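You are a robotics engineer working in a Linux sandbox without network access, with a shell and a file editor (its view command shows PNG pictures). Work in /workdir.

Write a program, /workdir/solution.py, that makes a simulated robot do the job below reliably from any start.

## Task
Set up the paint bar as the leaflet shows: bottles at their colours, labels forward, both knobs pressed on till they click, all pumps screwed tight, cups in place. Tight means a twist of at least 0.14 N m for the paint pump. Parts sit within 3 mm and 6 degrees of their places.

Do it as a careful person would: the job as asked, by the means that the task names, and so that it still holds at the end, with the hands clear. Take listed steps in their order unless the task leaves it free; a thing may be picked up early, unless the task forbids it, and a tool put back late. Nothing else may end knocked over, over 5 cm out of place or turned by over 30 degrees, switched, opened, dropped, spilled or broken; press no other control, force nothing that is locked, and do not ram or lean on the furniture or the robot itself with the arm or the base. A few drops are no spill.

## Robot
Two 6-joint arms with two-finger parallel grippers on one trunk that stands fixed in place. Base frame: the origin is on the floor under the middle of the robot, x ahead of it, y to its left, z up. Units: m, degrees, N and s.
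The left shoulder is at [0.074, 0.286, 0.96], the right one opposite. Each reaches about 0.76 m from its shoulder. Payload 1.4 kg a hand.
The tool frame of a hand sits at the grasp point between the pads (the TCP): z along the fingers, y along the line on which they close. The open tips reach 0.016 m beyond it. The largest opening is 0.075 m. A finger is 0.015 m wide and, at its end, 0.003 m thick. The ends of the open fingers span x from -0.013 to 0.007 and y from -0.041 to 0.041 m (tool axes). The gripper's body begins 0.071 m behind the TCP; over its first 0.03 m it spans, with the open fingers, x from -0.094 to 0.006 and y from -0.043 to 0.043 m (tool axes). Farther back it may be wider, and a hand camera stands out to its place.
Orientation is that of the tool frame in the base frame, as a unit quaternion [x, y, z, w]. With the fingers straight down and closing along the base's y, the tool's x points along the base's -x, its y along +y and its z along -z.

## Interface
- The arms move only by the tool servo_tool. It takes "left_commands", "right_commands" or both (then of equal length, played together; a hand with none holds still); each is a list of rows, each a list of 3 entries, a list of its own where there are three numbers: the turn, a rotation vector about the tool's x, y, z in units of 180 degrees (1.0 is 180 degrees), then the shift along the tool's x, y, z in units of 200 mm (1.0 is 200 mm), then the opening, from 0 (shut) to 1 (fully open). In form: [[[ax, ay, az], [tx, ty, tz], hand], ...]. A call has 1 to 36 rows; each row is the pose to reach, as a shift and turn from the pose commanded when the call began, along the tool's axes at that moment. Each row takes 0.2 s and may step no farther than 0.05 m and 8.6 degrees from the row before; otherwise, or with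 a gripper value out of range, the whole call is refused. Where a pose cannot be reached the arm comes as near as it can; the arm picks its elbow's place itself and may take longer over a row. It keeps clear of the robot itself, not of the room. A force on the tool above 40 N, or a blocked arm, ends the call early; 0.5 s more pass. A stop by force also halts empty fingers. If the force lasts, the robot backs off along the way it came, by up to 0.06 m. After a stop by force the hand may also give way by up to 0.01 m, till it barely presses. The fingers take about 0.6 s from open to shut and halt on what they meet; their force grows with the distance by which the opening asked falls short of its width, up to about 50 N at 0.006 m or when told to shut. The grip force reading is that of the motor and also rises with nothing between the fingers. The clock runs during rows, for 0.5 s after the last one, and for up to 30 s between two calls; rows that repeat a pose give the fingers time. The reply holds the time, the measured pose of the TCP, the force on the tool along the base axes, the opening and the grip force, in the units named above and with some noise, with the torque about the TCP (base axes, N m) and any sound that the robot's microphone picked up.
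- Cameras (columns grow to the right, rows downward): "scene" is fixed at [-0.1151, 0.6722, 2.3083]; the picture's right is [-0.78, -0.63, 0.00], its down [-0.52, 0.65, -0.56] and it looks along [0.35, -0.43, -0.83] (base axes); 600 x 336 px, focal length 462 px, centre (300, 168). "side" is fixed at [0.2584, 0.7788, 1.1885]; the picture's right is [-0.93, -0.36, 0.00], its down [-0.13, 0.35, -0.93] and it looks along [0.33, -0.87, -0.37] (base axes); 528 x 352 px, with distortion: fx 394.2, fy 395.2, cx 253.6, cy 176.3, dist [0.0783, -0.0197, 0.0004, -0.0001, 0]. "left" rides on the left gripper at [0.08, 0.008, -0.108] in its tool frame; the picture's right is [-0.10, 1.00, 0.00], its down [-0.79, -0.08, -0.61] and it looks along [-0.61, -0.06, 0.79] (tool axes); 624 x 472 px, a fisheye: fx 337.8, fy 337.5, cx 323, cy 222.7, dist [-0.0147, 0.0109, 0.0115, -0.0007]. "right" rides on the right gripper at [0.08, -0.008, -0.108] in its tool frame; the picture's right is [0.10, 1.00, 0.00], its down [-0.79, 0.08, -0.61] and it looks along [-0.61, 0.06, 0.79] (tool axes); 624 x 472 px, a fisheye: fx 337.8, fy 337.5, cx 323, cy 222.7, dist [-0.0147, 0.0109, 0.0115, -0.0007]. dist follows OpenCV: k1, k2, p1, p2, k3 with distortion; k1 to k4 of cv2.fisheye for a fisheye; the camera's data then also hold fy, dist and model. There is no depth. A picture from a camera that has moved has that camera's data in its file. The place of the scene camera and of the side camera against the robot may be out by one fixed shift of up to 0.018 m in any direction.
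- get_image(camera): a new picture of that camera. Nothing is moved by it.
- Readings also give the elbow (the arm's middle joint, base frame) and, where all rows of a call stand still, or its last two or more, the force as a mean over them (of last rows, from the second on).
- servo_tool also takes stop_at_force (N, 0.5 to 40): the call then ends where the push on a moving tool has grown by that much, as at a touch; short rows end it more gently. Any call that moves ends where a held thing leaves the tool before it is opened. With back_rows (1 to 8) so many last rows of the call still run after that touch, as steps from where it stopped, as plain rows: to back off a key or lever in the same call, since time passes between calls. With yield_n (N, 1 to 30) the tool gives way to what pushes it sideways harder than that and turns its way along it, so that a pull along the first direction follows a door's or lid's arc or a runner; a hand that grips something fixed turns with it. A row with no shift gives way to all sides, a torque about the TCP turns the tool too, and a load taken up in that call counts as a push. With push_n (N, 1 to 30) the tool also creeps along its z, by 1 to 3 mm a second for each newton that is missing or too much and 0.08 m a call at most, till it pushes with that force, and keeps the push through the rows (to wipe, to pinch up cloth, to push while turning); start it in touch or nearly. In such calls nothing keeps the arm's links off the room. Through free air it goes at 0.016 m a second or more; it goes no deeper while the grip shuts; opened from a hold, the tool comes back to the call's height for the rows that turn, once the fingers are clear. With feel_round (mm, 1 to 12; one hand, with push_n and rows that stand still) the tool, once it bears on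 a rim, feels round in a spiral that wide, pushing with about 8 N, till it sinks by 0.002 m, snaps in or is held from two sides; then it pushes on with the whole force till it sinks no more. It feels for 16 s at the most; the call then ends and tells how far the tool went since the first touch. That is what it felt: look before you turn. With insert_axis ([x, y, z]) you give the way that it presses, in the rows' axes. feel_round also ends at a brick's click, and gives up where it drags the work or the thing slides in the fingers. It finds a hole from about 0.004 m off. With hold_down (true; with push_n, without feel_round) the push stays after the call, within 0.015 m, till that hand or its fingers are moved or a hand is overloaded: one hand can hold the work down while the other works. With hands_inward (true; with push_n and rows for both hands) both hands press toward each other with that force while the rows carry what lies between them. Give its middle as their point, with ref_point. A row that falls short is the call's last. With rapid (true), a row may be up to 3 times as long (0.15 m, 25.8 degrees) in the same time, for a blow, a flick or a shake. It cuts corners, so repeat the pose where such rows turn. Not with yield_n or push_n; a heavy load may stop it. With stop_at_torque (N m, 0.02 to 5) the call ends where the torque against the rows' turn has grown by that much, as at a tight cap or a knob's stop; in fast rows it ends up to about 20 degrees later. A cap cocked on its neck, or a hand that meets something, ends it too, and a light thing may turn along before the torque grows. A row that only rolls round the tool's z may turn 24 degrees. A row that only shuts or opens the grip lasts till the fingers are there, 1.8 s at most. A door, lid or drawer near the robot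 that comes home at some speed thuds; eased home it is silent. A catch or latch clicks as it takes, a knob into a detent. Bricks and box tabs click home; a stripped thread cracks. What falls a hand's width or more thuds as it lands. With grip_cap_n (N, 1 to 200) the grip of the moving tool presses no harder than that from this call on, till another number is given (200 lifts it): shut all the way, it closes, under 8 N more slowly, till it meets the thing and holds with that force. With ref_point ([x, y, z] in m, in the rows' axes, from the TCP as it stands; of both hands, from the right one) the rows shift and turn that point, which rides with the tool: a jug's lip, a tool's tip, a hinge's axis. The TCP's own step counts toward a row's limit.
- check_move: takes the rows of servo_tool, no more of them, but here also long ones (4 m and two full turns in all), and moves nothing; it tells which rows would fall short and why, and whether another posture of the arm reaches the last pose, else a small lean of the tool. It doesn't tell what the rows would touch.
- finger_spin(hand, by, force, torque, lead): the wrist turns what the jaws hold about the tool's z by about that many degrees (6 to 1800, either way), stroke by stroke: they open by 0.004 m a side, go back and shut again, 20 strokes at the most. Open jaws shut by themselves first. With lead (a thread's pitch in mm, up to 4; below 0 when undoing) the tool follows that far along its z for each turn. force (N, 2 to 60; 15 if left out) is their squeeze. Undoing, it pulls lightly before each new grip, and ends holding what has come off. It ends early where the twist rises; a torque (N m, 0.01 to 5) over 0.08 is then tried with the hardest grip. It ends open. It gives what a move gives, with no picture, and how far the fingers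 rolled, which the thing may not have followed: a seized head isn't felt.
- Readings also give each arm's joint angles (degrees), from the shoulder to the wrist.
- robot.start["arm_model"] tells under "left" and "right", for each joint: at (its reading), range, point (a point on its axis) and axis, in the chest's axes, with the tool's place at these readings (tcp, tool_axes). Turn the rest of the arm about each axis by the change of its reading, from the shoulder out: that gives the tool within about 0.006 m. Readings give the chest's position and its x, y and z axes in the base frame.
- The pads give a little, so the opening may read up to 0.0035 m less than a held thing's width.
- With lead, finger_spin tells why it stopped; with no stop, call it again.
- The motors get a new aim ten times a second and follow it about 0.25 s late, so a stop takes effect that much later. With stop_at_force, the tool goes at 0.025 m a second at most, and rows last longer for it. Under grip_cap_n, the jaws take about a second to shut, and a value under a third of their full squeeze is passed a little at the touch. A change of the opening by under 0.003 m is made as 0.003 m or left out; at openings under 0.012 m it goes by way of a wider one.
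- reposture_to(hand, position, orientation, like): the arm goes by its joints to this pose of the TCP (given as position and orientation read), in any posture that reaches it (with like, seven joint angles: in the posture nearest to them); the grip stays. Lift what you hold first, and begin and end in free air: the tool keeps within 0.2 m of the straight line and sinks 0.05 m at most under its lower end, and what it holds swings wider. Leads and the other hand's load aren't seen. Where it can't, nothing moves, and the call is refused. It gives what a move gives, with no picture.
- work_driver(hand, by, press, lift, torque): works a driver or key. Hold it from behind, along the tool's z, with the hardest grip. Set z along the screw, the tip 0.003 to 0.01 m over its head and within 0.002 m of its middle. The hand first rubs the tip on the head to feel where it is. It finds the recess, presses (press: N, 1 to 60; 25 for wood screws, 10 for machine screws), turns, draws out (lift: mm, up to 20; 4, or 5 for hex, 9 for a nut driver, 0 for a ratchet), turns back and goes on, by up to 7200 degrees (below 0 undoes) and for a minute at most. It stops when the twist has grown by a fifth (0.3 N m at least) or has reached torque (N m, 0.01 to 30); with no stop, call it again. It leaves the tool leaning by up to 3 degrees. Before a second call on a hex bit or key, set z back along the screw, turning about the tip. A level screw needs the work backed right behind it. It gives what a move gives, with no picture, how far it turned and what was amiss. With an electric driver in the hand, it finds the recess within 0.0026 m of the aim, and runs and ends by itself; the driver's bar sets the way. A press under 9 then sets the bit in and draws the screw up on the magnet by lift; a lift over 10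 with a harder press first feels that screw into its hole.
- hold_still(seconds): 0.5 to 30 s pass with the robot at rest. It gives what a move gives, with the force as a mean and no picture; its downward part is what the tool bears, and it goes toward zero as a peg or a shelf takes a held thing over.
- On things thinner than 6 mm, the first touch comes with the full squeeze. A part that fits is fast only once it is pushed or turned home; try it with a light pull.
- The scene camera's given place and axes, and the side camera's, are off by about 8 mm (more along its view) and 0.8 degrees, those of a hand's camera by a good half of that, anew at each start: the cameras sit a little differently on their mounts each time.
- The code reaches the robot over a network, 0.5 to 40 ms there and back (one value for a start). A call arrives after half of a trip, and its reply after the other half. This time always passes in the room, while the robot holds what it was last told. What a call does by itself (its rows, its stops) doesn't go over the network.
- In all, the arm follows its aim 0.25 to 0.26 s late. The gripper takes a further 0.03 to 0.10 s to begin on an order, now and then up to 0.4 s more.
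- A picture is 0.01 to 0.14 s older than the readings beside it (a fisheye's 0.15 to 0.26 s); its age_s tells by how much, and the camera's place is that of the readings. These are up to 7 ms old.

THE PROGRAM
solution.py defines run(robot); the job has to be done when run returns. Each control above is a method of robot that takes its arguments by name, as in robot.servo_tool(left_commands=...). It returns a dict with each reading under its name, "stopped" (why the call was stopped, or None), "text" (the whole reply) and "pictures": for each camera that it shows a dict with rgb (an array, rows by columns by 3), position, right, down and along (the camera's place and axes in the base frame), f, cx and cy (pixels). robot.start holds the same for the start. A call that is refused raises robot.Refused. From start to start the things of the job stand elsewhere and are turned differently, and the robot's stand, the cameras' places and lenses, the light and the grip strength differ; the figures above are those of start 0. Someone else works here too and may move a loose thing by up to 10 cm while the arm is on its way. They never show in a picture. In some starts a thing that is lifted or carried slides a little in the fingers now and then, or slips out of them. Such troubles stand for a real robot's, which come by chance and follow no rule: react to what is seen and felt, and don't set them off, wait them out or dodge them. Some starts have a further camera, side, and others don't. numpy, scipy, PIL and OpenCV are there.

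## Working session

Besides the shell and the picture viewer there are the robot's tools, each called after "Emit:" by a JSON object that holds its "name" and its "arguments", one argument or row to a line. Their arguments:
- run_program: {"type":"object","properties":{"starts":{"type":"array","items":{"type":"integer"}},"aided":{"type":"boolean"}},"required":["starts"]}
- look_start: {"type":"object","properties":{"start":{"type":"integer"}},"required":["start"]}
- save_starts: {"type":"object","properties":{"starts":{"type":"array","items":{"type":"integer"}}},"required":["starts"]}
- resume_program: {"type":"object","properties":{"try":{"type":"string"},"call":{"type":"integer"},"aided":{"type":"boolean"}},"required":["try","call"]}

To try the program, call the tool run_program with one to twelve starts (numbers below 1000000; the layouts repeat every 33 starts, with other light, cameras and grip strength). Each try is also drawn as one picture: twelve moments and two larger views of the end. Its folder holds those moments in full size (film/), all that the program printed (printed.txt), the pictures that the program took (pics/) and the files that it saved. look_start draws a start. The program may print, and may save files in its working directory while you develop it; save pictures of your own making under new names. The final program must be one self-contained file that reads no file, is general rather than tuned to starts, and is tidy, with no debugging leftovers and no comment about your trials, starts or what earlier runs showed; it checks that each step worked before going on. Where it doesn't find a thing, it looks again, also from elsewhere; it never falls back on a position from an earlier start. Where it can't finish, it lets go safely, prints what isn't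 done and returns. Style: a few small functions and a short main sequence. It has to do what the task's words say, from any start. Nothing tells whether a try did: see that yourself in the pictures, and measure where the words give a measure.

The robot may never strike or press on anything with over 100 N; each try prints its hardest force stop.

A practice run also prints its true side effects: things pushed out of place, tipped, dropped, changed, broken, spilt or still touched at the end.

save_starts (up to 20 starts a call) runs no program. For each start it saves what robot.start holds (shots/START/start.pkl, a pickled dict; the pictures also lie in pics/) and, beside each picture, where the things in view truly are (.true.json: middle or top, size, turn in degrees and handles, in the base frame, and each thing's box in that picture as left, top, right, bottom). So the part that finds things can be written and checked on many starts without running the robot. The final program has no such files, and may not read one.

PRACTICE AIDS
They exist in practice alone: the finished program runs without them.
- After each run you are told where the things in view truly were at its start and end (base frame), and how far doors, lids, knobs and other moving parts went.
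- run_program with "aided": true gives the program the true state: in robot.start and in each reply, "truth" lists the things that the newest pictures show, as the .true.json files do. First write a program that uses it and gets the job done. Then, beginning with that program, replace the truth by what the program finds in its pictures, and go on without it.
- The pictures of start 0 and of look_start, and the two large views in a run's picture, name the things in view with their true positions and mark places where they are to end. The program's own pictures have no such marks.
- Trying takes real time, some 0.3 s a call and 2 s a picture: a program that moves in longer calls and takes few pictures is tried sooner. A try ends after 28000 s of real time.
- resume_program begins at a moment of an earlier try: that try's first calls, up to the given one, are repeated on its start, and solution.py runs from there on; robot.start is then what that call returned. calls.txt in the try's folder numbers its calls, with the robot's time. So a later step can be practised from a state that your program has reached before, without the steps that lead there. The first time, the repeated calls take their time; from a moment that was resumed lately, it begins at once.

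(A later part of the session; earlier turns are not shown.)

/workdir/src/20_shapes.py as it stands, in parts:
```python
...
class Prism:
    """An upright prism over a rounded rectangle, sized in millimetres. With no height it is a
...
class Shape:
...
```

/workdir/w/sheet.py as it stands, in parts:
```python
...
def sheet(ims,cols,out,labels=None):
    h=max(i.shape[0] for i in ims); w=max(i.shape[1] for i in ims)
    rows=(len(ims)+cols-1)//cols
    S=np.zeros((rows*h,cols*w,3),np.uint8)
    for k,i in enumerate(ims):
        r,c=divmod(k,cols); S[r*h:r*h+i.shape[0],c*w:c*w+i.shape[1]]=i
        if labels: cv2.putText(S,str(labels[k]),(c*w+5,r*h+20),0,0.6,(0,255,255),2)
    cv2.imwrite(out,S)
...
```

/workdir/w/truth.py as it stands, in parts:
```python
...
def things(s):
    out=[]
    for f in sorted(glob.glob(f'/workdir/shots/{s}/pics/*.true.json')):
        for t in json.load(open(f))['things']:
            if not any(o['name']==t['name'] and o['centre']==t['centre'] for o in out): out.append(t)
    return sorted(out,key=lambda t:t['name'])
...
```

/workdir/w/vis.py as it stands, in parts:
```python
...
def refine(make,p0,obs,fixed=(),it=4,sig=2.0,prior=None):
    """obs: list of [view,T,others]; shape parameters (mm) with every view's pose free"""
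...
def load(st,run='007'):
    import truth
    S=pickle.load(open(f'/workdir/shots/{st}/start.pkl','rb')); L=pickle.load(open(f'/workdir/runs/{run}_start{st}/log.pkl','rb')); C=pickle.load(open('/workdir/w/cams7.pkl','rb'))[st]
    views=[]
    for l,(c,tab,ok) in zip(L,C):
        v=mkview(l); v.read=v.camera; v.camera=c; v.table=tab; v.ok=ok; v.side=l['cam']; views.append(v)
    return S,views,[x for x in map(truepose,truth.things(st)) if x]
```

```bash
cd /workdir; cat w/vis.py w/t4.py w/t8.py w/dev.py w/build.py; cat solution.py
```

```text
import sys,pickle,os
os.environ.setdefault('OMP_NUM_THREADS','1')
sys.path.insert(0,'/workdir/w')
import build; exec(build.source())
from sheet import sheet
np.set_printoptions(suppress=True,linewidth=170,precision=2)
def picpose(p): return pose(np.array([p['right'],p['down'],p['along']]).T,p['position'])
def toolpose(r,s): return pose(Rotation.from_quat(r[s+'_orientation']).as_matrix(),r[s+'_position'])
def draw(view,items,scale=2,others=(),im=None):
    if im is None: im=cv2.resize(view.rgb[...,::-1],None,fx=scale,fy=scale,interpolation=cv2.INTER_CUBIC)
    for shape,T,col in items:
        px,n,pa,_=view.outline(shape,T,[o for o in others if o[1] is not T])
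        for p,d in zip(px,n):
            t=d[::-1]*[1,-1]*1.2; a,b=(((p+k*t+0.5)*scale-0.5)*16 for k in(1,-1))
            cv2.line(im,tuple(a.astype(int).tolist()),tuple(b.astype(int).tolist()),col,1,cv2.LINE_AA,4)
    return im
def tablecolour(rgb):
    x=rgb.reshape(-1,3)[::7].astype(float)+1; c=np.log(x); a=c[:,0]-c[:,1]; b=c[:,2]-c[:,1]
    g=np.log(rgb[395:465,260:360].reshape(-1,3).mean(0)+1); a0,b0=g[0]-g[1],g[2]-g[1]
    m=(abs(a-a0+0.11)<0.06)&(abs(b-b0+0.03)<0.08)&(x[:,1]>70)
    return np.median(x[m],0)
def truepose(t):
    n=t['name']; y=rad(t['yaw']); c=t['centre']
    if 'base' in n: return BASE,at(c[0],c[1],0.74,y)
    if 'bottle' in n and t['tilt']==0: return BOTTLES[n.split()[0]],at(c[0],c[1],c[2]-0.068,y)
    if 'rail' in n: return RAIL,at(c[0],c[1],c[2]-0.008,y)
    if 'plate' in n: return PLATE,at(c[0],c[1],c[2]-0.004,y)
    if 'cup' in n: return CUP,at(c[0],c[1],c[2]-0.016,y)
def skew(v): return np.cross(np.eye(3),v)
def camdoubt(v,T,a=0.05,d=0.012):
    G=np.eye(6); G[3:,:3]=-skew(T[:3,3]-v.camera[:3,3]); return G@np.diag([a]*3+[d]*3)**2@G.T+np.diag([0.01]*3+[0.002]*3)**2
def mkview(l):
    s=l['cam']; v=View(l['pic'],l['r'][s+'_width'],inv(toolpose(l['r'],s))@picpose(l['pic'])); v.camera=picpose(l['pic']); v.table=tablecolour(v.rgb); return v
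def refine(make,p0,obs,fixed=(),it=4,sig=2.0,prior=None):
    """obs: list of [view,T,others]; shape parameters (mm) with every view's pose free"""
    names=[k for k in p0 if k not in fixed]; p=dict(p0)
    for _ in range(it):
        S=make(**p); A=np.eye(len(names))/sig**2; b=np.array([p0[k]-p[k] for k in names])/sig**2; rs=[]
        Ss=[make(**{**p,k:p[k]+1e-3}) for k in names]
        for o in obs:
            v,T,oth=o; D=np.diag(prior or [0.01]*3+[0.002]*3)**2; f=fit(v,S,T,D,oth); o[1]=T=f.pose
            px,n,pa,J=v.outline(S,T,oth)
            if len(px)<20: continue
            off,m=v.edges_near(px,n,pa,3); w=m*np.exp(-off**2/2/0.9**2); k=w.argmax(1); r=off[np.arange(len(k)),k]; w=w.max(1)
            Q=[]
            for S2 in Ss:
                p2=v.outline(S2,T,oth)[0]
                if len(p2)!=len(px): break
                Q.append(((p2-px)*n).sum(1)/1e-3)
            else:
                Q=np.array(Q).T; N=np.linalg.inv(J.T*w@J+np.linalg.inv(D)); Qp=Q-J@N@(J.T*w@Q); A+=Q.T*w@Qp; b+=Qp.T@(w*r); rs.append((w@r**2,w.sum(),len(w)))
        d=np.linalg.solve(A,b)
        for k,x in zip(names,d): p[k]+=x
    rs=np.sum(rs,0); print('rms %.2f support %.2f'%(np.sqrt(rs[0]/rs[1]),rs[1]/rs[2]),' '.join('%s=%.2f(%.2f)'%(k,p[k],e) for k,e in zip(names,np.sqrt(np.diag(np.linalg.inv(A))))))
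    return p
def joints(side,a):
    a=rad(a); s=-SIDES[side]; return np.array([s*a[0],a[1],a[3],a[4],s*(a[5]-np.pi/2),s*a[6]])
def gravity(side,q,load=0):
    A,P,T=chain(side,q); tau=np.zeros((len(q),6))
    for j,m,c in [(1,1.4,(P[:,1]+P[:,2])/2),(2,1.0,(P[:,2]+P[:,3])/2),(3,.45,(P[:,3]+P[:,4])/2),(4,.35,P[:,4]),(5,.75,(T@[-.04,0,-.1,1])[:,:3]),(5,load,T[:,:3,3])]:
        tau[:,:j+1]+=(np.cross(c[:,None]-P,[0,0,-9.8*m])*A).sum(2)[:,:j+1]
    return tau
def load(st,run='007'):
    import truth
    S=pickle.load(open(f'/workdir/shots/{st}/start.pkl','rb')); L=pickle.load(open(f'/workdir/runs/{run}_start{st}/log.pkl','rb')); C=pickle.load(open('/workdir/w/cams7.pkl','rb'))[st]
    views=[]
    for l,(c,tab,ok) in zip(L,C):
        v=mkview(l); v.read=v.camera; v.camera=c; v.table=tab; v.ok=ok; v.side=l['cam']; views.append(v)
    return S,views,[x for x in map(truepose,truth.things(st)) if x]
from vis import *
import time,truth
def load(st,run='007'):
    d=f'/workdir/runs/{run}_start{st}'; S=pickle.load(open(f'/workdir/shots/{st}/start.pkl','rb')); L=pickle.load(open(d+'/log.pkl','rb'))
    return S,L
res={}
for st in (0,1,3,8,13,19,22,27):
    S,L=load(st); items=[x for x in map(truepose,truth.things(st)) if x]; B=[T for s,T in items if s is BASE][0]
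    bel=Belief(); arms={};cams={};M={}; views=[]; tab={}
    for s in SIDES:
        M[s]=inv(toolpose(S,s))@picpose(S['pictures'][s]); arms[s]=Joints(bel,s,inverse(s,toolpose(S,s))); cams[s]=Frame(bel,arms[s],M[s],spread(0.3,4))
        tab[s]=np.median([tablecolour(l['pic']['rgb']) for l in L if l['cam']==s],0)
    for l in L:
        s=l['cam']; v=View(l['pic'],0.075,M[s]); v.table=tab[s]; v.side=s; v.q=inverse(s,picpose(l['pic'])@inv(M[s])); v.camera=picpose(l['pic']); arms[s].stand_at(v.q); v.lag=arms[s].lag; views.append(v)
    t=time.time(); best=[]
    for i in (3,4,5,11,12,13):
        v=views[i]
        for T in hunches([v],KINDS['base'],(0.25,0.8,-0.4,0.5),2):
            f=fit(v,BASE,T,camdoubt(v,T,0.04,0.008)+spread((0,0,3),(8,8,0))); best.append((f.support*min(1,f.count/300),i,T,f))
    best.sort(key=lambda b:-b[0]); 0 and print(st,'%.1fs'%(time.time()-t),[(round(b[0],2),b[1],int(1e3*norm(b[2][:2,3]-B[:2,3])),int(deg(wrap(heading(b[2])-heading(B))))) for b in best[:7]])
    for s in SIDES:
        v=View(S['pictures'][s],0,None); v.table=tab[s]; v.camera=cams[s].pose; p=arms[s].pose[:3,3]; G=arms[s].slope(p)-cams[s].slope(p); D=bel.doubt(G)+spread(0.05,0.2); bel.absorb(G,D,fit(v,Fingers(0.075),arms[s].pose,D))
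    base=Frame(bel,None,best[0][2],spread((0.05,0.05,4),(25,25,0.3))); sup={}
    for i in sorted(range(16),key=lambda i:(i!=best[0][1],min(abs(i%8-4),4))):
        v=views[i]; arms[v.side].stand_at(v.q,v.lag); v.camera=cams[v.side].pose; p=base.pose[:3,3]; G=base.slope(p)-cams[v.side].slope(p); D=bel.doubt(G)+spread(0.04,0.15)
        f=fit(v,BASE,base.pose,D); sup[i]=(f.support,f.count)
        if f.support>0.42 and f.count>60: bel.absorb(G,D,f); v.camera=cams[v.side].pose; v.rel=inv(v.camera)@base.pose; v.inn=gap(B*0+f.pose,base.pose)
    print('   ',' '.join('%.2f/%d'%sup[i] for i in range(16)))
    g=gap(B,base.pose); print('    base err',deg(g[:3]),g[3:]*1e3)
    for s in SIDES:
        v=View(S['pictures'][s],0,None); v.table=tab[s]; v.camera=M[s]; G=np.eye(6); G[3:,:3]=skew(M[s][:3,3]); f=fit(v,Fingers(0.075),np.eye(4),G@spread(0.3,4)@G.T)
        a=arms[s]; 0 and print('   ',s,'off',deg(a.errors[:6]),'sag',deg(a.errors[6:12]),'tcp by fingers - arm',1e3*(cams[s].local@inv(M[s])@f.pose)[:3,3],1e3*np.sqrt(np.diag(bel.cov[cams[s].block,cams[s].block]))[3:])
    for v in views:
        arms[v.side].stand_at(v.q,v.lag); v.camera=B@inv(v.rel) if hasattr(v,'rel') else B@inv(base.pose)@cams[v.side].pose
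    res[st]=[(v.camera,v.table,hasattr(v,'rel')) for v in views]
pickle.dump(res,open('cams7.pkl','wb'))
from vis import *
import time
obs={k:[] for k in ('bottle','rail','plate','cup','rack','tray','leaflet')}
for st in (0,1,3,8,13,19,22,27):
    S,views,items=load(st)
    found={}
    for k,n in (('rack',1),('tray',2),('leaflet',1)):
        t=time.time(); H=hunches(views,KINDS[k],(0.2,0.9,-0.7,0.7),30 if n>1 else 3); H=H[distinct(H,-np.arange(len(H)),n,0.2,3)]; found[k]=list(H); print(st,k,'%.1fs'%(time.time()-t),[(h[:2,3].round(3).tolist(),int(deg(heading(h)))) for h in H])
    allitems=items+[(KINDS[k].shape,T) for k in found for T in found[k]]
    for shape,T in allitems:
        k='bottle' if shape in BOTTLES.values() else [n for n in KINDS if KINDS[n].shape is shape][0]
        if k=='base' or shape is BOTTLES['white']: continue
        for v in views:
            if not v.ok: continue
            oth=[x for x in items if x[1] is not T]
            f=fit(v,shape,T,spread(*{'leaflet':(4,15),'tray':((.3,.3,3),(8,8,1)),'rack':((.3,.3,3),(5,5,2))}.get(k,(0.7,2))),oth)
            if f.count>30: obs[k].append((st,views.index(v),[n for n in KINDS if KINDS[n].shape is shape][0],f.pose,f.support,f.count,norm(T[:3,3]-v.camera[:3,3])))
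for k in obs: print(k,len(obs[k]),np.percentile([o[4] for o in obs[k]],[10,50,90]))
pickle.dump(obs,open('obs7.pkl','wb'))
import sys,os,time,pickle
import numpy as np
from kin import *
def inv(T):
    R=np.swapaxes(T[...,:3,:3],-1,-2); return pose(R,-(R@T[...,:3,3:])[...,0])
def rv(R): return Rot.from_matrix(R).as_rotvec()
def tool(p,az,tilt=0,roll=0):
    return pose(rot(2,np.radians(az))@rot(1,np.pi-np.radians(tilt))@rot(2,np.radians(roll)),p)
class Rig:
    def __init__(s,robot): s.robot=robot; s.r=robot.start; s.grip={k:1.0 if robot.start[k+'_width']>0.07 else 0.0 for k in SIDE}; s.log=[]
    def T(s,side): return pose(Rot.from_quat(s.r[side+'_orientation']).as_matrix(),s.r[side+'_position'])
    def q(s,side): return joints(side,s.r[side+'_joint angles'])
    def rows(s,side,Ts,**kw):
        T0=inv(s.T(side)); rows=[]
        for T in Ts:
            D=T0@T; rows.append([(rv(D[:3,:3])/np.pi).tolist(),(D[:3,3]/0.2).tolist(),s.grip[side]])
        t=time.time(); s.r=s.robot.servo_tool(**{side+'_commands':rows},**kw); s.dt=time.time()-t
        return s.r
    def move(s,side,T,step=0.03,ang=7,**kw):
        while True:
            q0=ik(side,s.T(side)); q1=ik(side,T); P=fk(side,np.linspace(q0,q1,50))
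            L=np.linalg.norm(np.diff(P[:,:3,3],axis=0),axis=1).max()*49; A=np.degrees(np.linalg.norm(rv(np.swapaxes(P[:-1,:3,:3],1,2)@P[1:,:3,:3]),axis=1).max()*49)
            n=int(max(L/step,A/ang))+1
            Ts=fk(side,np.linspace(q0,q1,n+1))[1:]
            s.rows(side,Ts[:36],**kw)
            if n<=36 or s.r['stopped']: return s.r
    def line(s,side,T,step=0.01,ang=5,hold=0,**kw):
        T0=s.T(side); w=rv(T0[:3,:3].T@T[:3,:3]); d=T[:3,3]-T0[:3,3]
        n=min(36-hold,int(max(np.linalg.norm(d)/step,np.degrees(np.linalg.norm(w))/ang))+1)
        return s.rows(side,[pose(T0[:3,:3]@Rot.from_rotvec(w*k/n).as_matrix(),T0[:3,3]+d*k/n) for k in list(range(1,n+1))+[n]*hold],**kw)
    def shift(s,side,d,**kw):
        T=s.T(side); T[:3,3]+=d; return s.line(side,T,**kw)
    def hand(s,side,g,n=1,**kw):
        s.grip[side]=g; return s.rows(side,[s.T(side)]*n,**kw)
    def err(s,side,T):
        M=s.T(side); return 'err %s %s'%(np.round((M-T)[:3,3]*1e3,1),np.round(np.degrees(rv(M[:3,:3]@T[:3,:3].T)),2))
    def state(s,side):
        r=s.r; return 't %.1f p %s F %s M %s w %.4f g %.1f stop %s %s'%(r['t'],r[side+'_position'],r[side+'_contact_force'],r[side+'_ft_torque'],r[side+'_width'],r[side+'_grasp_force'],r['stopped'],r.get('sound',''))
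    def pic(s,cam,tag=''):
        t=time.time(); r=s.robot.get_image(camera=cam); s.dt=time.time()-t
        s.log.append(dict(tag=tag,cam=cam,pic=dict(r['pictures'][cam]),truth=r.get('truth'),r={k:v for k,v in s.r.items() if k!='pictures'}))
        return r
    def save(s,name): pickle.dump(s.log,open(name,'wb'))
import glob
def source(upto='99'): return ''.join(open(f).read() for f in sorted(glob.glob('/workdir/src/*.py')) if f.split('/')[-1][:2]<=upto)
if __name__=='__main__':
    import sys
    s=source()
    open('/workdir/w/sol.py','w').write(s)
    if len(sys.argv)>1: open('/workdir/solution.py','w').write(s+(open(sys.argv[1]).read() if sys.argv[1]!='final' else ''))
import sys,os,time
def run(robot):
    sys.path.insert(0,'/workdir/w')
    from dev import Rig,tool,ik,fk,np,pose,rot,SIDE,inv,rv
    g=Rig(robot); st=int(os.getcwd().split('start')[-1]); rng=np.random.default_rng(st)
    def P(s,az,r,z,tilt,roll):
        a=az*SIDE[s]; return tool([0.06+r*np.cos(np.radians(a)),0.3*SIDE[s]+r*np.sin(np.radians(a)),z],a,tilt,roll*SIDE[s])
    for s in SIDE: g.move(s,P(s,40,0.27,1.03,8,0))
    for s in SIDE:
        for v in [(40,.27,1.03,8,20),(10,.27,1.03,8,-10),(-20,.27,1.03,8,10),(-50,.27,1.03,8,-35),(-50,.4,1.04,25,-10),(-20,.4,1.04,25,-35),(10,.4,1.04,25,25),(40,.4,1.04,25,55)]:
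            g.move(s,P(s,*v),step=0.04,ang=8); g.hand(s,1); g.pic(s)
        g.move(s,P(s,40,0.27,1.03,8,0))
    g.save('log.pkl')
    if st not in (1,3,8): return
    s='left'; h=np.radians([.25,.52,.28,.28,.26,.26])
    def step(dqs):
        q=ik(s,g.T(s)); g.rows(s,fk(s,q+np.array(dqs)))
    def e(T): M=g.T(s); return '%.1f/%.2f'%(1e3*np.linalg.norm((M-T)[:3,3]),np.degrees(np.linalg.norm(rv(M[:3,:3]@T[:3,:3].T))))
    for mode in 'ABCDE':
      for k in range(3):
        T=P(s,-30+20*k,0.40,0.97,20,20); q0=ik(s,g.T(s)); g.move(s,pose(T[:3,:3],T[:3,3]+[0,0,0.02])); g.line(s,T); 
        last=np.sign(ik(s,T)-ik(s,pose(T[:3,:3],T[:3,3]+[0,0,0.02]))); last[[0,4,5]]=np.sign(ik(s,T)-q0)[[0,4,5]]; way=last.copy()
        T[:3,3]+=rng.normal(size=3)*0.0015; qt=ik(s,T); out=[e(T)]
        for it in range(5):
            q=ik(s,g.T(s)); d=qt-q
            if mode=='A': step([d,d])
            if mode=='B':
                new=np.where(abs(d)>np.radians(0.06),np.sign(d),last); step([d+0.6*h*(new-last)]*2); last=new
            if mode=='C': b=way*np.radians(1.5); step([d-b,d-b,d-b*.6,d-b*.3,d,d])
            if mode=='D': step([d+h*a for a in (2,-1.7,1.4,-1.1,0.8,-.5,0)])
            if mode=='E': step([d+h*a for a in (1.3,1.3,-1,-1,0.7,.7,-.4,0)])
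            out.append(e(T))
        print(mode,*out)
    # contact with the table
    pl=[t for t in robot.start['truth'] if 'plate' in t['name']][0]['centre']
    T=tool([pl[0]-0.14,pl[1]+0.1,0.80],-30,15,0); s='right' ; T=tool([pl[0]-0.14,pl[1]+0.12,0.80],20,15,0)
    g.hand(s,0); g.move(s,pose(T[:3,:3],T[:3,3]+[0,0,0.2])); g.line(s,T,step=0.03)
    for f in (3,5,8):
        g.shift(s,[0,0,-0.06],stop_at_force=f); print(f,g.state(s)); 
        if f==8: break
        g.line(s,T)
    print(g.r['text'])
    for k in range(5): g.shift(s,[0,0,-0.005],hold=2); print(g.state(s))
    g.shift(s,[0,0,0.05]); print(g.state(s))
```

View /workdir/start0/pics/000_scene.png

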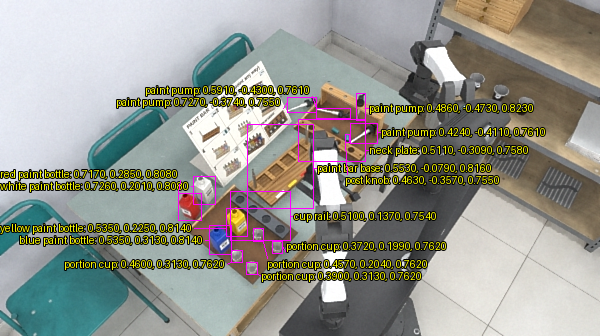

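View /workdir/start0/pics/000_side.png

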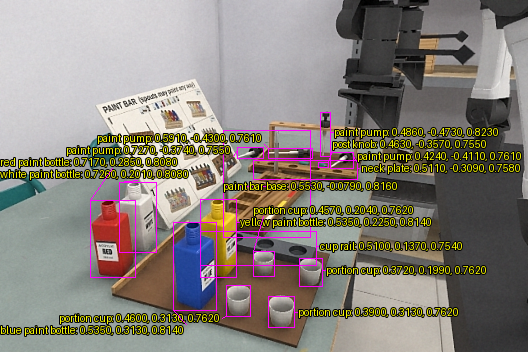

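```bash
cd /workdir/w; cat truth.py; python - <<'E'
import truth,numpy as np
print(truth.things(0)[0])
for st in range(33):
    T=truth.things(st); o=[]
    f=lambda t:'%d,%d'%(t['centre'][0]*100,t['centre'][1]*100)
    b=[t for t in T if 'base' in t['name']][0]
    r=[t for t in T if 'rail' in t['name']]
    p=[t for t in T if 'plate' in t['name']]
    print(st,'B',f(b),int(b['yaw']),'R',f(r[0]),int(r[0]['yaw']),'P',f(p[0]),'| bot',' '.join(f(t) for t in T if 'bottle' in t['name']),'| pump',' '.join(f(t)+',%d/%d'%(t['centre'][2]*1000-740,t['tilt']) for t in T if 'pump' in t['name']))
E
```

```text
import json,glob,sys,pickle
def things(s):
    out=[]
    for f in sorted(glob.glob(f'/workdir/shots/{s}/pics/*.true.json')):
        for t in json.load(open(f))['things']:
            if not any(o['name']==t['name'] and o['centre']==t['centre'] for o in out): out.append(t)
    return sorted(out,key=lambda t:t['name'])
if __name__=='__main__':
    for s in map(int,sys.argv[1:]):
        d=pickle.load(open(f'/workdir/shots/{s}/start.pkl','rb'))
        print('== start',s,d['left_position'],d['right_position'],d['chest position'],list(d['pictures']), d['pictures']['scene']['position'])
        for t in things(s): print('  ',t['name'].ljust(22),t['centre'],t['size'],t['yaw'],t['tilt'],t['foot_top_z'],{k:v for k,v in t.items() if k not in('name','centre','size','yaw','tilt','foot_top_z','box')} or '')
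{'name': 'blue paint bottle', 'centre': [0.535, 0.313, 0.814], 'size': [0.048, 0.048, 0.136], 'yaw': -96.0, 'tilt': 0, 'foot_top_z': [0.746, 0.882], 'box': [496, 228, 562, 314]}
0 B 55,-7 -95 R 51,13 0 P 51,-30 | bot 53,31 71,28 72,20 53,22 | pump 42,-41,21/90 48,-47,83/0 59,-43,21/90 72,-37,15/90
1 B 44,-3 -90 R 30,11 97 P 41,-24 | bot 45,35 52,36 61,24 46,26 | pump 28,-38,18/90 36,-37,21/90 48,-35,21/90 64,-39,9/82
2 B 45,-7 -90 R 41,13 0 P 42,-29 | bot 43,31 52,31 61,22 43,20 | pump 28,-49,21/90 43,-49,15/90 47,-40,21/90 57,-41,22/90
3 B 55,-13 -176 R 51,6 -14 P 56,-29 | bot 57,29 77,23 67,21 57,22 | pump 42,-42,21/90 55,-52,9/82 66,-48,21/90 74,-42,17/93
4 B 57,2 -88 R 51,23 0 P 51,-19 | bot 56,44 72,35 62,32 53,32 | pump 40,-39,21/90 49,-30,21/90 54,-39,21/90 71,-34,15/90
5 B 54,-5 -173 R 54,13 3 P 56,-29 | bot 57,30 77,28 76,18 56,22 | pump 45,-46,83/0 53,-43,21/90 64,-40,21/90 70,-40,21/90
6 B 50,-7 87 R 49,13 0 P 52,-29 | bot 53,32 72,29 70,21 54,20 | pump 39,-51,18/90 48,-45,83/0 54,-48,21/90 69,-42,17/90
7 B 42,24 179 R 45,42 -2 P 44,0 | bot 49,61 57,60 66,56 48,51 | pump 30,-18,15/90 45,-21,13/83 50,-11,21/90 60,-16,77/16
8 B 49,-6 -174 R 50,9 179 P 50,-30 | bot 54,28 72,29 61,21 52,21 | pump 38,-49,21/90 47,-46,83/0 56,-51,21/90 67,-41,17/90
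9 B 55,2 -86 R 39,15 79 P 51,-19 | bot 56,40 71,41 71,33 54,23 | pump 39,-31,20/90 46,-39,21/90 61,-39,21/90 67,-32,22/93
10 B 48,-3 46 R 51,18 0 P 51,-24 | bot 53,36 62,35 72,31 53,27 | pump 40,-41,83/0 49,-43,21/90 52,-33,20/90 65,-36,30/106
11 B 48,2 -92 R 46,23 0 P 47,-20 | bot 48,41 65,42 58,36 48,32 | pump 34,-39,21/90 42,-33,21/90 50,-36,83/0 57,-37,83/0
12 B 54,-3 -94 R 48,18 1 P 51,-24 | bot 50,36 70,30 58,25 50,27 | pump 40,-45,21/90 54,-36,21/90 59,-45,21/90 70,-34,15/90
13 B 49,19 155 R 51,38 0 P 51,-4 | bot 53,56 71,51 62,47 52,46 | pump 41,-23,21/90 47,-21,83/0 53,-25,21/90 66,-17,21/90
14 B 45,-4 40 R 44,18 -1 P 47,-25 | bot 47,35 66,35 56,26 47,27 | pump 32,-36,18/90 38,-48,9/82 51,-43,21/90 61,-37,27/105
15 B 51,-8 -90 R 46,13 0 P 44,-29 | bot 48,31 57,31 57,22 47,20 | pump 31,-40,21/90 41,-45,83/0 50,-46,21/90 63,-41,18/90
16 B 43,-11 170 R 46,10 1 P 46,-30 | bot 49,27 58,28 58,19 49,19 | pump 34,-45,83/0 40,-48,18/90 49,-43,21/90 64,-42,18/94
17 B 52,-2 -97 R 51,18 0 P 51,-24 | bot 52,38 71,31 62,27 53,27 | pump 37,-38,18/90 47,-41,83/0 55,-41,83/0 67,-42,19/96
18 B 44,-5 -160 R 46,18 0 P 45,-24 | bot 48,36 57,36 57,29 48,27 | pump 32,-38,11/90 43,-41,83/0 52,-44,21/90 57,-33,22/81
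19 B 50,-9 18 R 47,11 21 P 50,-32 | bot 53,31 62,31 62,22 53,22 | pump 35,-55,15/90 45,-41,21/90 54,-44,21/90 65,-44,30/103
20 B 54,-3 -93 R 51,18 0 P 51,-24 | bot 51,35 62,36 64,26 53,27 | pump 40,-41,83/0 47,-41,83/0 53,-44,21/90 70,-38,16/92
21 B 56,2 -92 R 51,23 0 P 50,-20 | bot 56,42 71,37 61,30 53,32 | pump 41,-40,15/90 48,-36,83/0 55,-36,83/0 67,-32,22/93
22 B 54,-7 -86 R 51,13 0 P 52,-31 | bot 53,31 62,31 71,22 53,21 | pump 38,-43,18/90 50,-44,21/90 57,-50,21/90 64,-40,21/90
23 B 49,-12 0 R 51,13 0 P 51,-29 | bot 53,32 62,29 62,22 53,22 | pump 40,-43,20/90 48,-51,21/90 55,-40,21/90 69,-45,18/94
24 B 55,-3 -88 R 50,18 1 P 49,-26 | bot 55,37 72,35 62,27 53,27 | pump 37,-46,16/90 46,-38,21/90 53,-43,83/0 59,-35,18/82
25 B 54,1 -88 R 51,23 0 P 51,-19 | bot 53,41 70,39 62,32 53,32 | pump 40,-41,18/90 47,-36,83/0 55,-36,83/0 63,-31,21/90
26 B 55,-8 -90 R 51,13 0 P 51,-29 | bot 53,31 62,31 62,22 53,22 | pump 36,-40,21/90 44,-48,18/90 55,-40,21/90 68,-46,21/94
27 B 53,7 -86 R 44,28 -177 P 51,-14 | bot 51,46 70,36 61,36 51,37 | pump 50,-40,17/90 49,-36,18/90 53,-27,21/90 62,-25,21/90
28 B 50,-8 178 R 46,15 164 P 51,-24 | bot 53,39 62,36 72,32 55,26 | pump 40,-41,83/0 47,-41,83/0 58,-38,21/90 71,-39,15/90
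29 B 51,-11 169 R 46,13 -2 P 51,-29 | bot 54,33 62,30 72,26 53,21 | pump 39,-49,21/90 47,-46,83/0 55,-42,21/90 73,-44,15/90
30 B 57,7 -89 R 51,28 0 P 51,-14 | bot 53,46 72,45 71,36 53,37 | pump 38,-25,21/90 44,-36,13/83 62,-34,15/90 66,-25,21/91
31 B 54,-2 -87 R 49,18 0 P 49,-25 | bot 51,36 71,36 70,20 51,27 | pump 38,-41,83/0 45,-41,83/0 52,-42,83/0 61,-35,20/81
32 B 45,-8 -162 R 46,13 0 P 46,-29 | bot 48,31 58,32 56,21 48,22 | pump 31,-49,14/90 49,-49,21/90 51,-40,21/90 64,-47,18/90
```

```bash
cd /workdir/w; cat t7.py; cat sheet.py; ls ../runs
```

```text
from vis import *
def ortho(views,z,area=(0.2,0.9,-0.68,0.68),px=0.0016):
    x,y=np.meshgrid(np.arange(area[1],area[0],-px),np.arange(area[3],area[2],-px),indexing='ij'); P=np.stack([x,y,0*x+z],-1); out=[]
    for v in views:
        uv=v.pixels(P); c=v.colours(uv)/v.table*140; c[~v.shows(uv)]=np.nan; out.append(c)
    import warnings; warnings.simplefilter('ignore')
    im=np.nan_to_num(np.nanmedian(out,0)).clip(0,255).astype(np.uint8)[...,::-1].copy()
    for k in range(-10,10):
        r=int((area[1]-k/10)/px); c=int((area[3]-k/10)/px); cv2.putText(im,'%d'%k,(0,r),0,0.4,(0,255,0)); cv2.putText(im,'%d'%k,(c,10),0,0.4,(0,255,0))
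        for j in range(-10,10): cv2.circle(im,(int((area[3]-j/10)/px),r),1,(0,255,0))
    return im
if __name__=='__main__':
    sts=list(map(int,sys.argv[1:]))
    sheet([ortho(load(st)[1],0.746) for st in sts],2,'a.png',sts)
import sys, cv2, numpy as np
def sheet(ims,cols,out,labels=None):
    h=max(i.shape[0] for i in ims); w=max(i.shape[1] for i in ims)
    rows=(len(ims)+cols-1)//cols
    S=np.zeros((rows*h,cols*w,3),np.uint8)
    for k,i in enumerate(ims):
        r,c=divmod(k,cols); S[r*h:r*h+i.shape[0],c*w:c*w+i.shape[1]]=i
        if labels: cv2.putText(S,str(labels[k]),(c*w+5,r*h+20),0,0.6,(0,255,255),2)
    cv2.imwrite(out,S)
if __name__=='__main__':
    sheet([cv2.imread(f) for f in sys.argv[3:]],int(sys.argv[2]),sys.argv[1],[f.split('/')[-1][:-4] if 'shots' not in f else f.split('/')[1] for f in sys.argv[3:]])
003_start0
004_start0
004_start13
004_start2
005_start0
006_start0
006_start13
006_start2
007_start0
007_start1
007_start13
007_start19
007_start22
007_start27
007_start3
007_start8
```

```bash
cd /workdir/w; python t7.py 0 1 3 19
```

```text
(no output)
```

View /workdir/w/a.png

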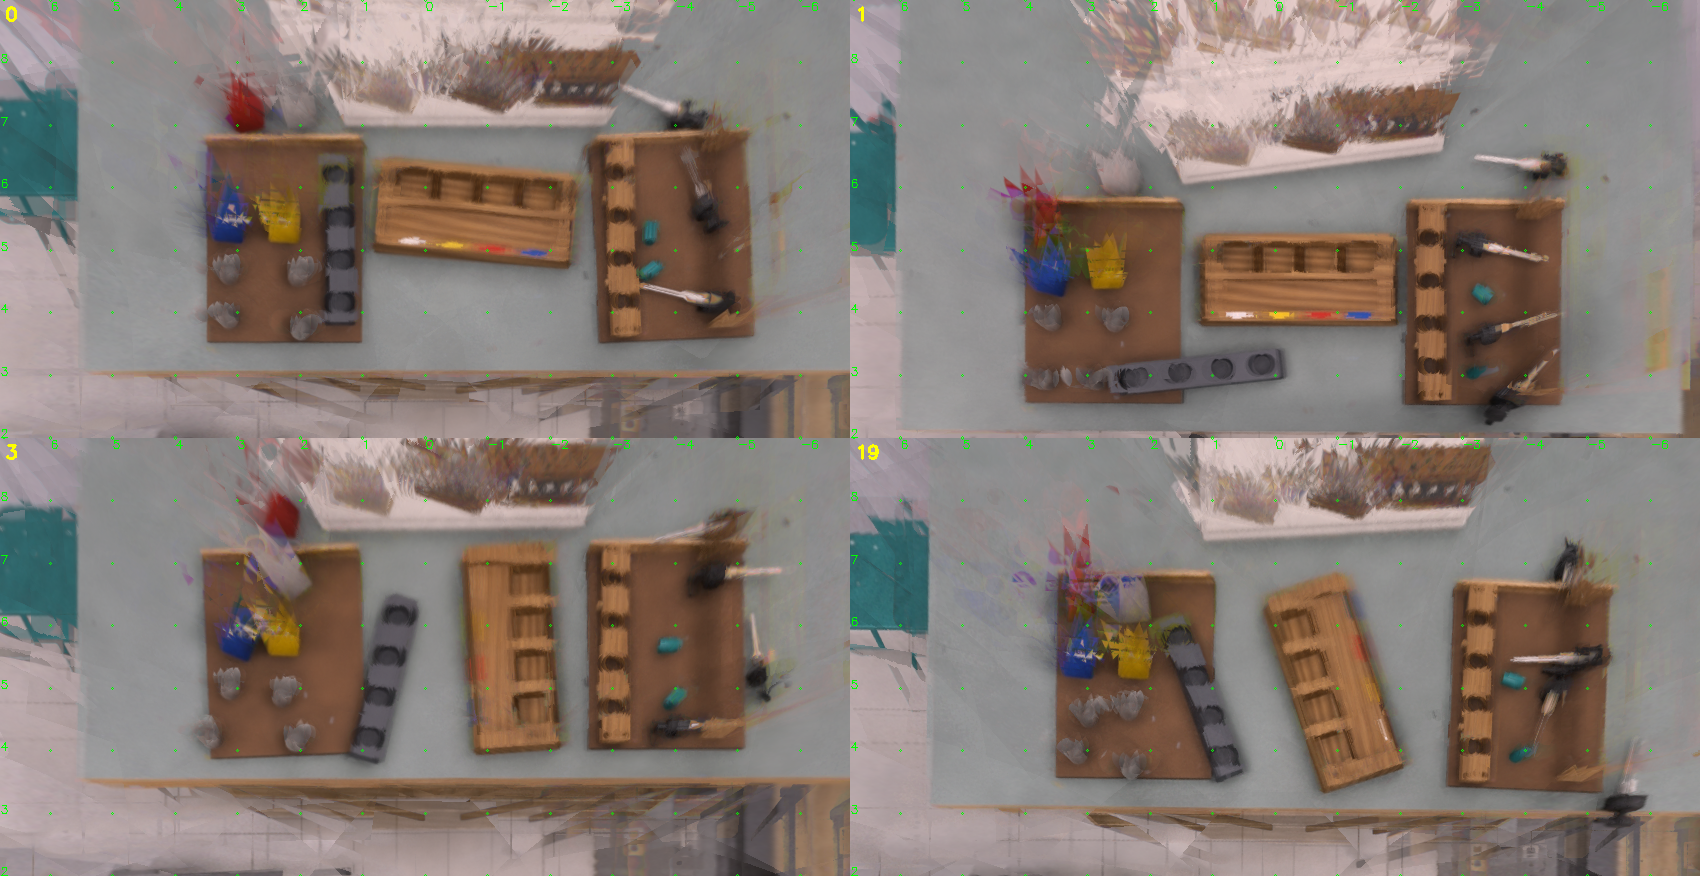

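```bash
cd /workdir/w; python - <<'E'
from vis import *
S,V,it=load(0); S,W,it=load(19)
sheet([v.rgb[...,::-1] for v in (V[2],V[10],V[13],V[5],W[10],W[14])],3,'a.png')
E
```

```text
(no output)
```

View /workdir/w/a.png

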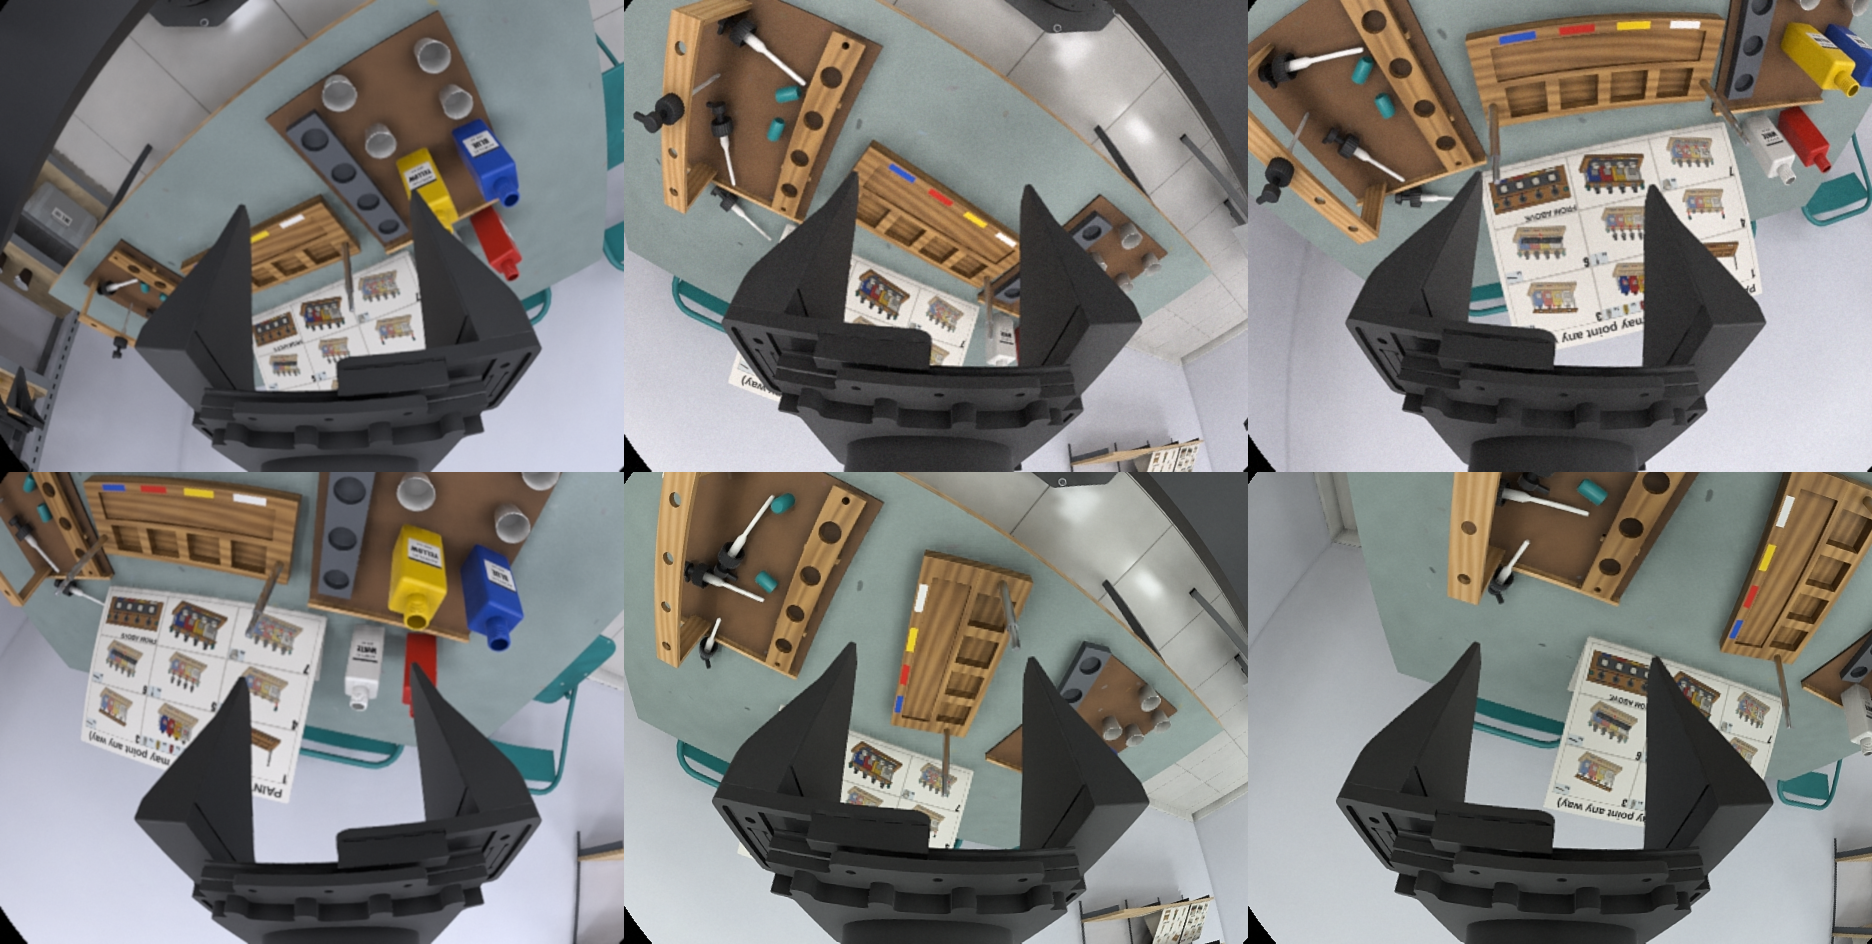

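```bash
cd /workdir/w; cat > t9.py <<'E'
from vis import *
O=pickle.load(open('obs7.pkl','rb')); D={st:load(st) for st in (0,1,3,8,13,19,22,27)}
def obs(k,n=40,name=None,mins=0.45):
    L=sorted([o for o in O[k] if o[4]>mins and (name is None or o[2]==name)],key=lambda o:o[6])[:n]
    return [[D[o[0]][1][o[1]],o[3],[x for x in D[o[0]][2] if norm(x[1][:3,3]-o[3][:3,3])>0.02]] for o in L]
for c in ('yellow','blue','red'):
    refine(lambda w,h,n,t,m,c0=c:Shape([Prism(c0,w,w,0,h,corner=1),rod(c0,n,h,t)],[rod(None,m,t,t)]),dict(w=48.01,h=106,n=22.1,t=136,m=18.1),obs('bottle',30,c),fixed=('t',),prior=[0.003]*3+[0.001]*3)
refine(lambda l,w,h,d,p,px:Shape([Prism("pine",l,w,0,h,crisp=True)],[rod(None,d,h,h,x) for x in STATIONS]+[rod(None,p,h,h,x) for x in (-px,px)]),dict(l=306,w=42,h=8,d=28,p=9,px=143),obs('plate'))
refine(lambda l,w,h,d:Shape([Prism("slate",l,w,0,h,crisp=True)],[rod(None,d,h,h,x) for x in STATIONS]),dict(l=260,w=46,h=16,d=34),obs('rail'))
refine(lambda d,f,h:Shape([rod("cup",d,0,h,flare=f)]),dict(d=30,f=8,h=32),obs('cup'),prior=[0.003]*3+[0.001]*3)
refine(lambda l,w,z,x,t,d,p:Shape([Prism("pine",l,w,z,105,crisp=True)]+[Prism("pine",t,w,0,z,k*x) for k in(1,-1)],[rod(None,d,105,105,k*p) for k in(-1.5,-.5,.5,1.5)]),dict(l=292,w=40,z=97,x=142,t=8,d=14,p=73),obs('rack'),fixed=('l',),sig=4)
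refine(lambda l,w,x,t,h:Shape([Prism("tray",l,w,0,6,crisp=True),Prism("pine",t,w,6,h,x)]),dict(l=330,w=250,x=162,t=6,h=16),obs('tray'),sig=4,prior=[0.003]*3+[0.003,0.003,0.0005])
E
python t9.py; python truth.py 1 3 7 | cut -c1-110; python - <<'E'
import truth
for st in range(33):
    T=truth.things(st); print(st,[int(t['yaw']) for t in T if 'bottle' in t['name']],[(int(t['tilt'])) for t in T if 'knob' in t['name']],[int(t['tilt']) for t in T if ('cup' in t['name'] or 'plate' in t['name'] or 'bottle' in t['name']) and t['tilt']],end='; ')
E
```

```text
rms 0.35 support 0.73 w=46.68(0.07) h=106.57(0.16) n=23.39(0.12) m=17.56(0.14)
rms 0.45 support 0.66 w=46.74(0.08) h=105.75(0.16) n=22.23(0.14) m=17.98(0.14)
rms 0.42 support 0.70 w=45.66(0.11) h=106.21(0.16) n=21.02(0.16) m=18.01(0.20)
rms 0.24 support 0.66 l=305.32(0.31) w=41.92(0.12) h=5.30(0.28) d=27.84(0.06) p=7.84(0.13) px=143.15(0.13)
rms 0.20 support 0.66 l=259.62(0.23) w=45.65(0.12) h=15.09(0.22) d=34.18(0.07)
rms 0.15 support 0.88 d=29.76(0.23) f=9.36(0.25) h=30.30(0.33)
rms 0.31 support 0.62 w=39.97(0.09) z=97.88(0.20) x=142.16(0.12) t=7.53(0.17) d=15.43(0.07) p=72.63(0.07)
rms 0.31 support 0.61 l=329.92(0.81) w=249.50(0.14) x=163.89(0.48) t=8.32(0.57) h=15.45(0.49)
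== start 1 [0.3148, 0.108, 0.9661] [0.2897, -0.1653, 1.0259] [-0.0001, 0.0, 0.9601] ['scene', 'right', 'left',
   blue paint bottle      [0.45, 0.355, 0.814] [0.048, 0.048, 0.136] -13.0 0 [0.746, 0.882] 
   cup rail               [0.303, 0.119, 0.753] [0.26, 0.046, 0.016] 97.0 2 [0.74, 0.766] 
   neck plate             [0.411, -0.248, 0.758] [0.306, 0.042, 0.008] 0.0 0 [0.754, 0.762] 
   paint bar base         [0.448, -0.038, 0.816] [0.312, 0.134, 0.152] -90.0 0 [0.74, 0.891] 
   paint pump             [0.285, -0.382, 0.758] [0.033, 0.044, 0.143] -132.0 90 [0.731, 0.785] 
   paint pump             [0.369, -0.371, 0.761] [0.033, 0.044, 0.143] -163.0 90 [0.739, 0.782] 
   paint pump             [0.488, -0.354, 0.761] [0.033, 0.044, 0.143] 166.0 90 [0.739, 0.782] 
   paint pump             [0.641, -0.39, 0.749] [0.033, 0.044, 0.143] -7.0 82 [0.712, 0.785] 
   portion cup            [0.384, 0.355, 0.762] [0.038, 0.038, 0.032] 158.0 0 [0.746, 0.778] 
   portion cup            [0.383, 0.255, 0.762] [0.038, 0.038, 0.032] 4.0 0 [0.746, 0.778] 
   portion cup            [0.29, 0.363, 0.762] [0.038, 0.038, 0.032] -90.0 0 [0.746, 0.778] 
   portion cup            [0.29, 0.283, 0.762] [0.038, 0.038, 0.032] -90.0 0 [0.746, 0.778] 
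   post knob              [0.305, -0.317, 0.761] [0.019, 0.019, 0.03] -90.0 0 [0.746, 0.776] 
   red paint bottle       [0.525, 0.363, 0.814] [0.048, 0.048, 0.136] -87.0 0 [0.746, 0.882] 
   white paint bottle     [0.611, 0.246, 0.808] [0.048, 0.048, 0.136] -17.0 0 [0.74, 0.876] 
   yellow paint bottle    [0.46, 0.269, 0.814] [0.048, 0.048, 0.136] -89.0 0 [0.746, 0.882] 
== start 3 [0.2959, 0.4106, 0.9632] [0.2193, -0.5085, 0.9652] [-0.0, -0.0, 0.96] ['scene', 'right', 'left', 's
   blue paint bottle      [0.572, 0.295, 0.814] [0.048, 0.048, 0.136] -113.0 0 [0.746, 0.882] 
   cup rail               [0.512, 0.068, 0.752] [0.26, 0.046, 0.016] -14.0 4 [0.74, 0.764] 
   neck plate             [0.561, -0.298, 0.758] [0.306, 0.042, 0.008] 0.0 0 [0.754, 0.762] 
   paint bar base         [0.556, -0.137, 0.816] [0.312, 0.134, 0.152] -176.0 0 [0.74, 0.891] 
   paint pump             [0.427, -0.427, 0.761] [0.033, 0.044, 0.143] -178.0 90 [0.739, 0.782] 
   paint pump             [0.55, -0.529, 0.749] [0.033, 0.044, 0.143] -79.0 82 [0.712, 0.785] 
   paint pump             [0.662, -0.486, 0.761] [0.033, 0.044, 0.143] -178.0 90 [0.739, 0.782] 
   paint pump             [0.742, -0.423, 0.757] [0.033, 0.044, 0.143] 4.0 93 [0.731, 0.783] 
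   portion cup            [0.497, 0.31, 0.762] [0.038, 0.038, 0.032] -88.0 0 [0.746, 0.778] 
   portion cup            [0.485, 0.228, 0.762] [0.038, 0.038, 0.032] 127.0 0 [0.746, 0.778] 
   portion cup            [0.42, 0.338, 0.762] [0.038, 0.038, 0.032] 63.0 0 [0.746, 0.778] 
   portion cup            [0.415, 0.207, 0.762] [0.038, 0.038, 0.032] -39.0 0 [0.746, 0.778] 
   post knob              [0.477, -0.391, 0.755] [0.019, 0.019, 0.03] -133.0 90 [0.742, 0.767] 
   red paint bottle       [0.773, 0.232, 0.808] [0.048, 0.048, 0.136] -7.0 0 [0.74, 0.876] 
   white paint bottle     [0.67, 0.212, 0.814] [0.048, 0.048, 0.136] 130.0 0 [0.746, 0.882] 
   yellow paint bottle    [0.576, 0.225, 0.814] [0.048, 0.048, 0.136] -92.0 0 [0.746, 0.882] 
== start 7 [0.1715, 0.5326, 0.9659] [0.3127, -0.3622, 0.9622] [-0.0001, -0.0, 0.9601] ['scene', 'right', 'left
   blue paint bottle      [0.491, 0.616, 0.814] [0.048, 0.048, 0.136] 128.0 0 [0.746, 0.882] 
   cup rail               [0.452, 0.428, 0.754] [0.26, 0.046, 0.016] -2.0 0 [0.746, 0.762] 
   neck plate             [0.445, 0.003, 0.758] [0.306, 0.042, 0.008] -2.0 0 [0.754, 0.762] 
   paint bar base         [0.425, 0.246, 0.816] [0.312, 0.134, 0.152] 179.0 0 [0.74, 0.891] 
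   paint pump             [0.307, -0.186, 0.755] [0.033, 0.044, 0.143] -91.0 90 [0.733, 0.776] 
   paint pump             [0.45, -0.215, 0.753] [0.033, 0.044, 0.143] -82.0 83 [0.717, 0.789] 
   paint pump             [0.5, -0.112, 0.761] [0.033, 0.044, 0.143] -107.0 90 [0.739, 0.782] 
   paint pump             [0.606, -0.163, 0.817] [0.033, 0.044, 0.143] -70.0 16 [0.741, 0.893] 
   portion cup            [0.399, 0.603, 0.762] [0.038, 0.038, 0.032] 4.0 0 [0.746, 0.778] 
   portion cup            [0.406, 0.526, 0.762] [0.038, 0.038, 0.032] -92.0 0 [0.746, 0.778] 
   portion cup            [0.322, 0.592, 0.762] [0.038, 0.038, 0.032] 65.0 0 [0.746, 0.778] 
   portion cup            [0.336, 0.529, 0.762] [0.038, 0.038, 0.032] -92.0 0 [0.746, 0.778] 
   post knob              [0.383, -0.037, 0.755] [0.019, 0.019, 0.03] 73.0 90 [0.742, 0.767] 
   red paint bottle       [0.573, 0.6, 0.814] [0.048, 0.048, 0.136] -89.0 0 [0.746, 0.882] 
   white paint bottle     [0.669, 0.561, 0.808] [0.048, 0.048, 0.136] 61.0 0 [0.74, 0.876] 
   yellow paint bottle    [0.48, 0.515, 0.814] [0.048, 0.048, 0.136] -96.0 0 [0.746, 0.882] 
0 [-96, -167, -83, -94] [90] []; 1 [-13, -87, -17, -89] [0] [2]; 2 [-96, -87, 54, 4] [90] []; 3 [-113, -7, 130, -92] [90] [4]; 4 [-42, 98, -85, -94] [90] []; 5 [97, 66, 73, -91] [90] []; 6 [-4, -104, -26, -22] [90] []; 7 [128, -89, 61, -96] [90] []; 8 [-101, -136, -87, -96] [90] []; 9 [93, 9, -109, 170] [0] [2]; 10 [-96, 60, -175, -94] [90] []; 11 [-96, -103, -102, -94] [90] []; 12 [-95, -12, 71, -93] [0] []; 13 [-96, -136, -85, -179] [90] []; 14 [-97, -96, -86, -95] [90] []; 15 [-96, -87, -85, 67] [90] []; 16 [-95, -86, -84, -93] [90] [21]; 17 [12, -65, -85, -94] [0] []; 18 [-96, -87, 176, -94] [90] []; 19 [-96, -87, -85, -94] [0] []; 20 [0, -87, 0, -94] [89] []; 21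 [-74, -93, -171, -94] [90] []; 22 [-96, -87, 26, -154] [0] []; 23 [50, -98, -85, -94] [90] []; 24 [-36, -37, -84, -93] [90] []; 25 [-96, -160, -85, -94] [90] []; 26 [-96, -87, -85, -94] [90] []; 27 [-94, 112, 7, -92] [90] []; 28 [-11, -87, -176, 96] [90] []; 29 [122, -86, -139, -93] [90] []; 30 [-96, 58, -176, -94] [0] []; 31 [-96, 49, -97, -94] [90] []; 32 [-96, -91, 37, -94] [90] []; 
```

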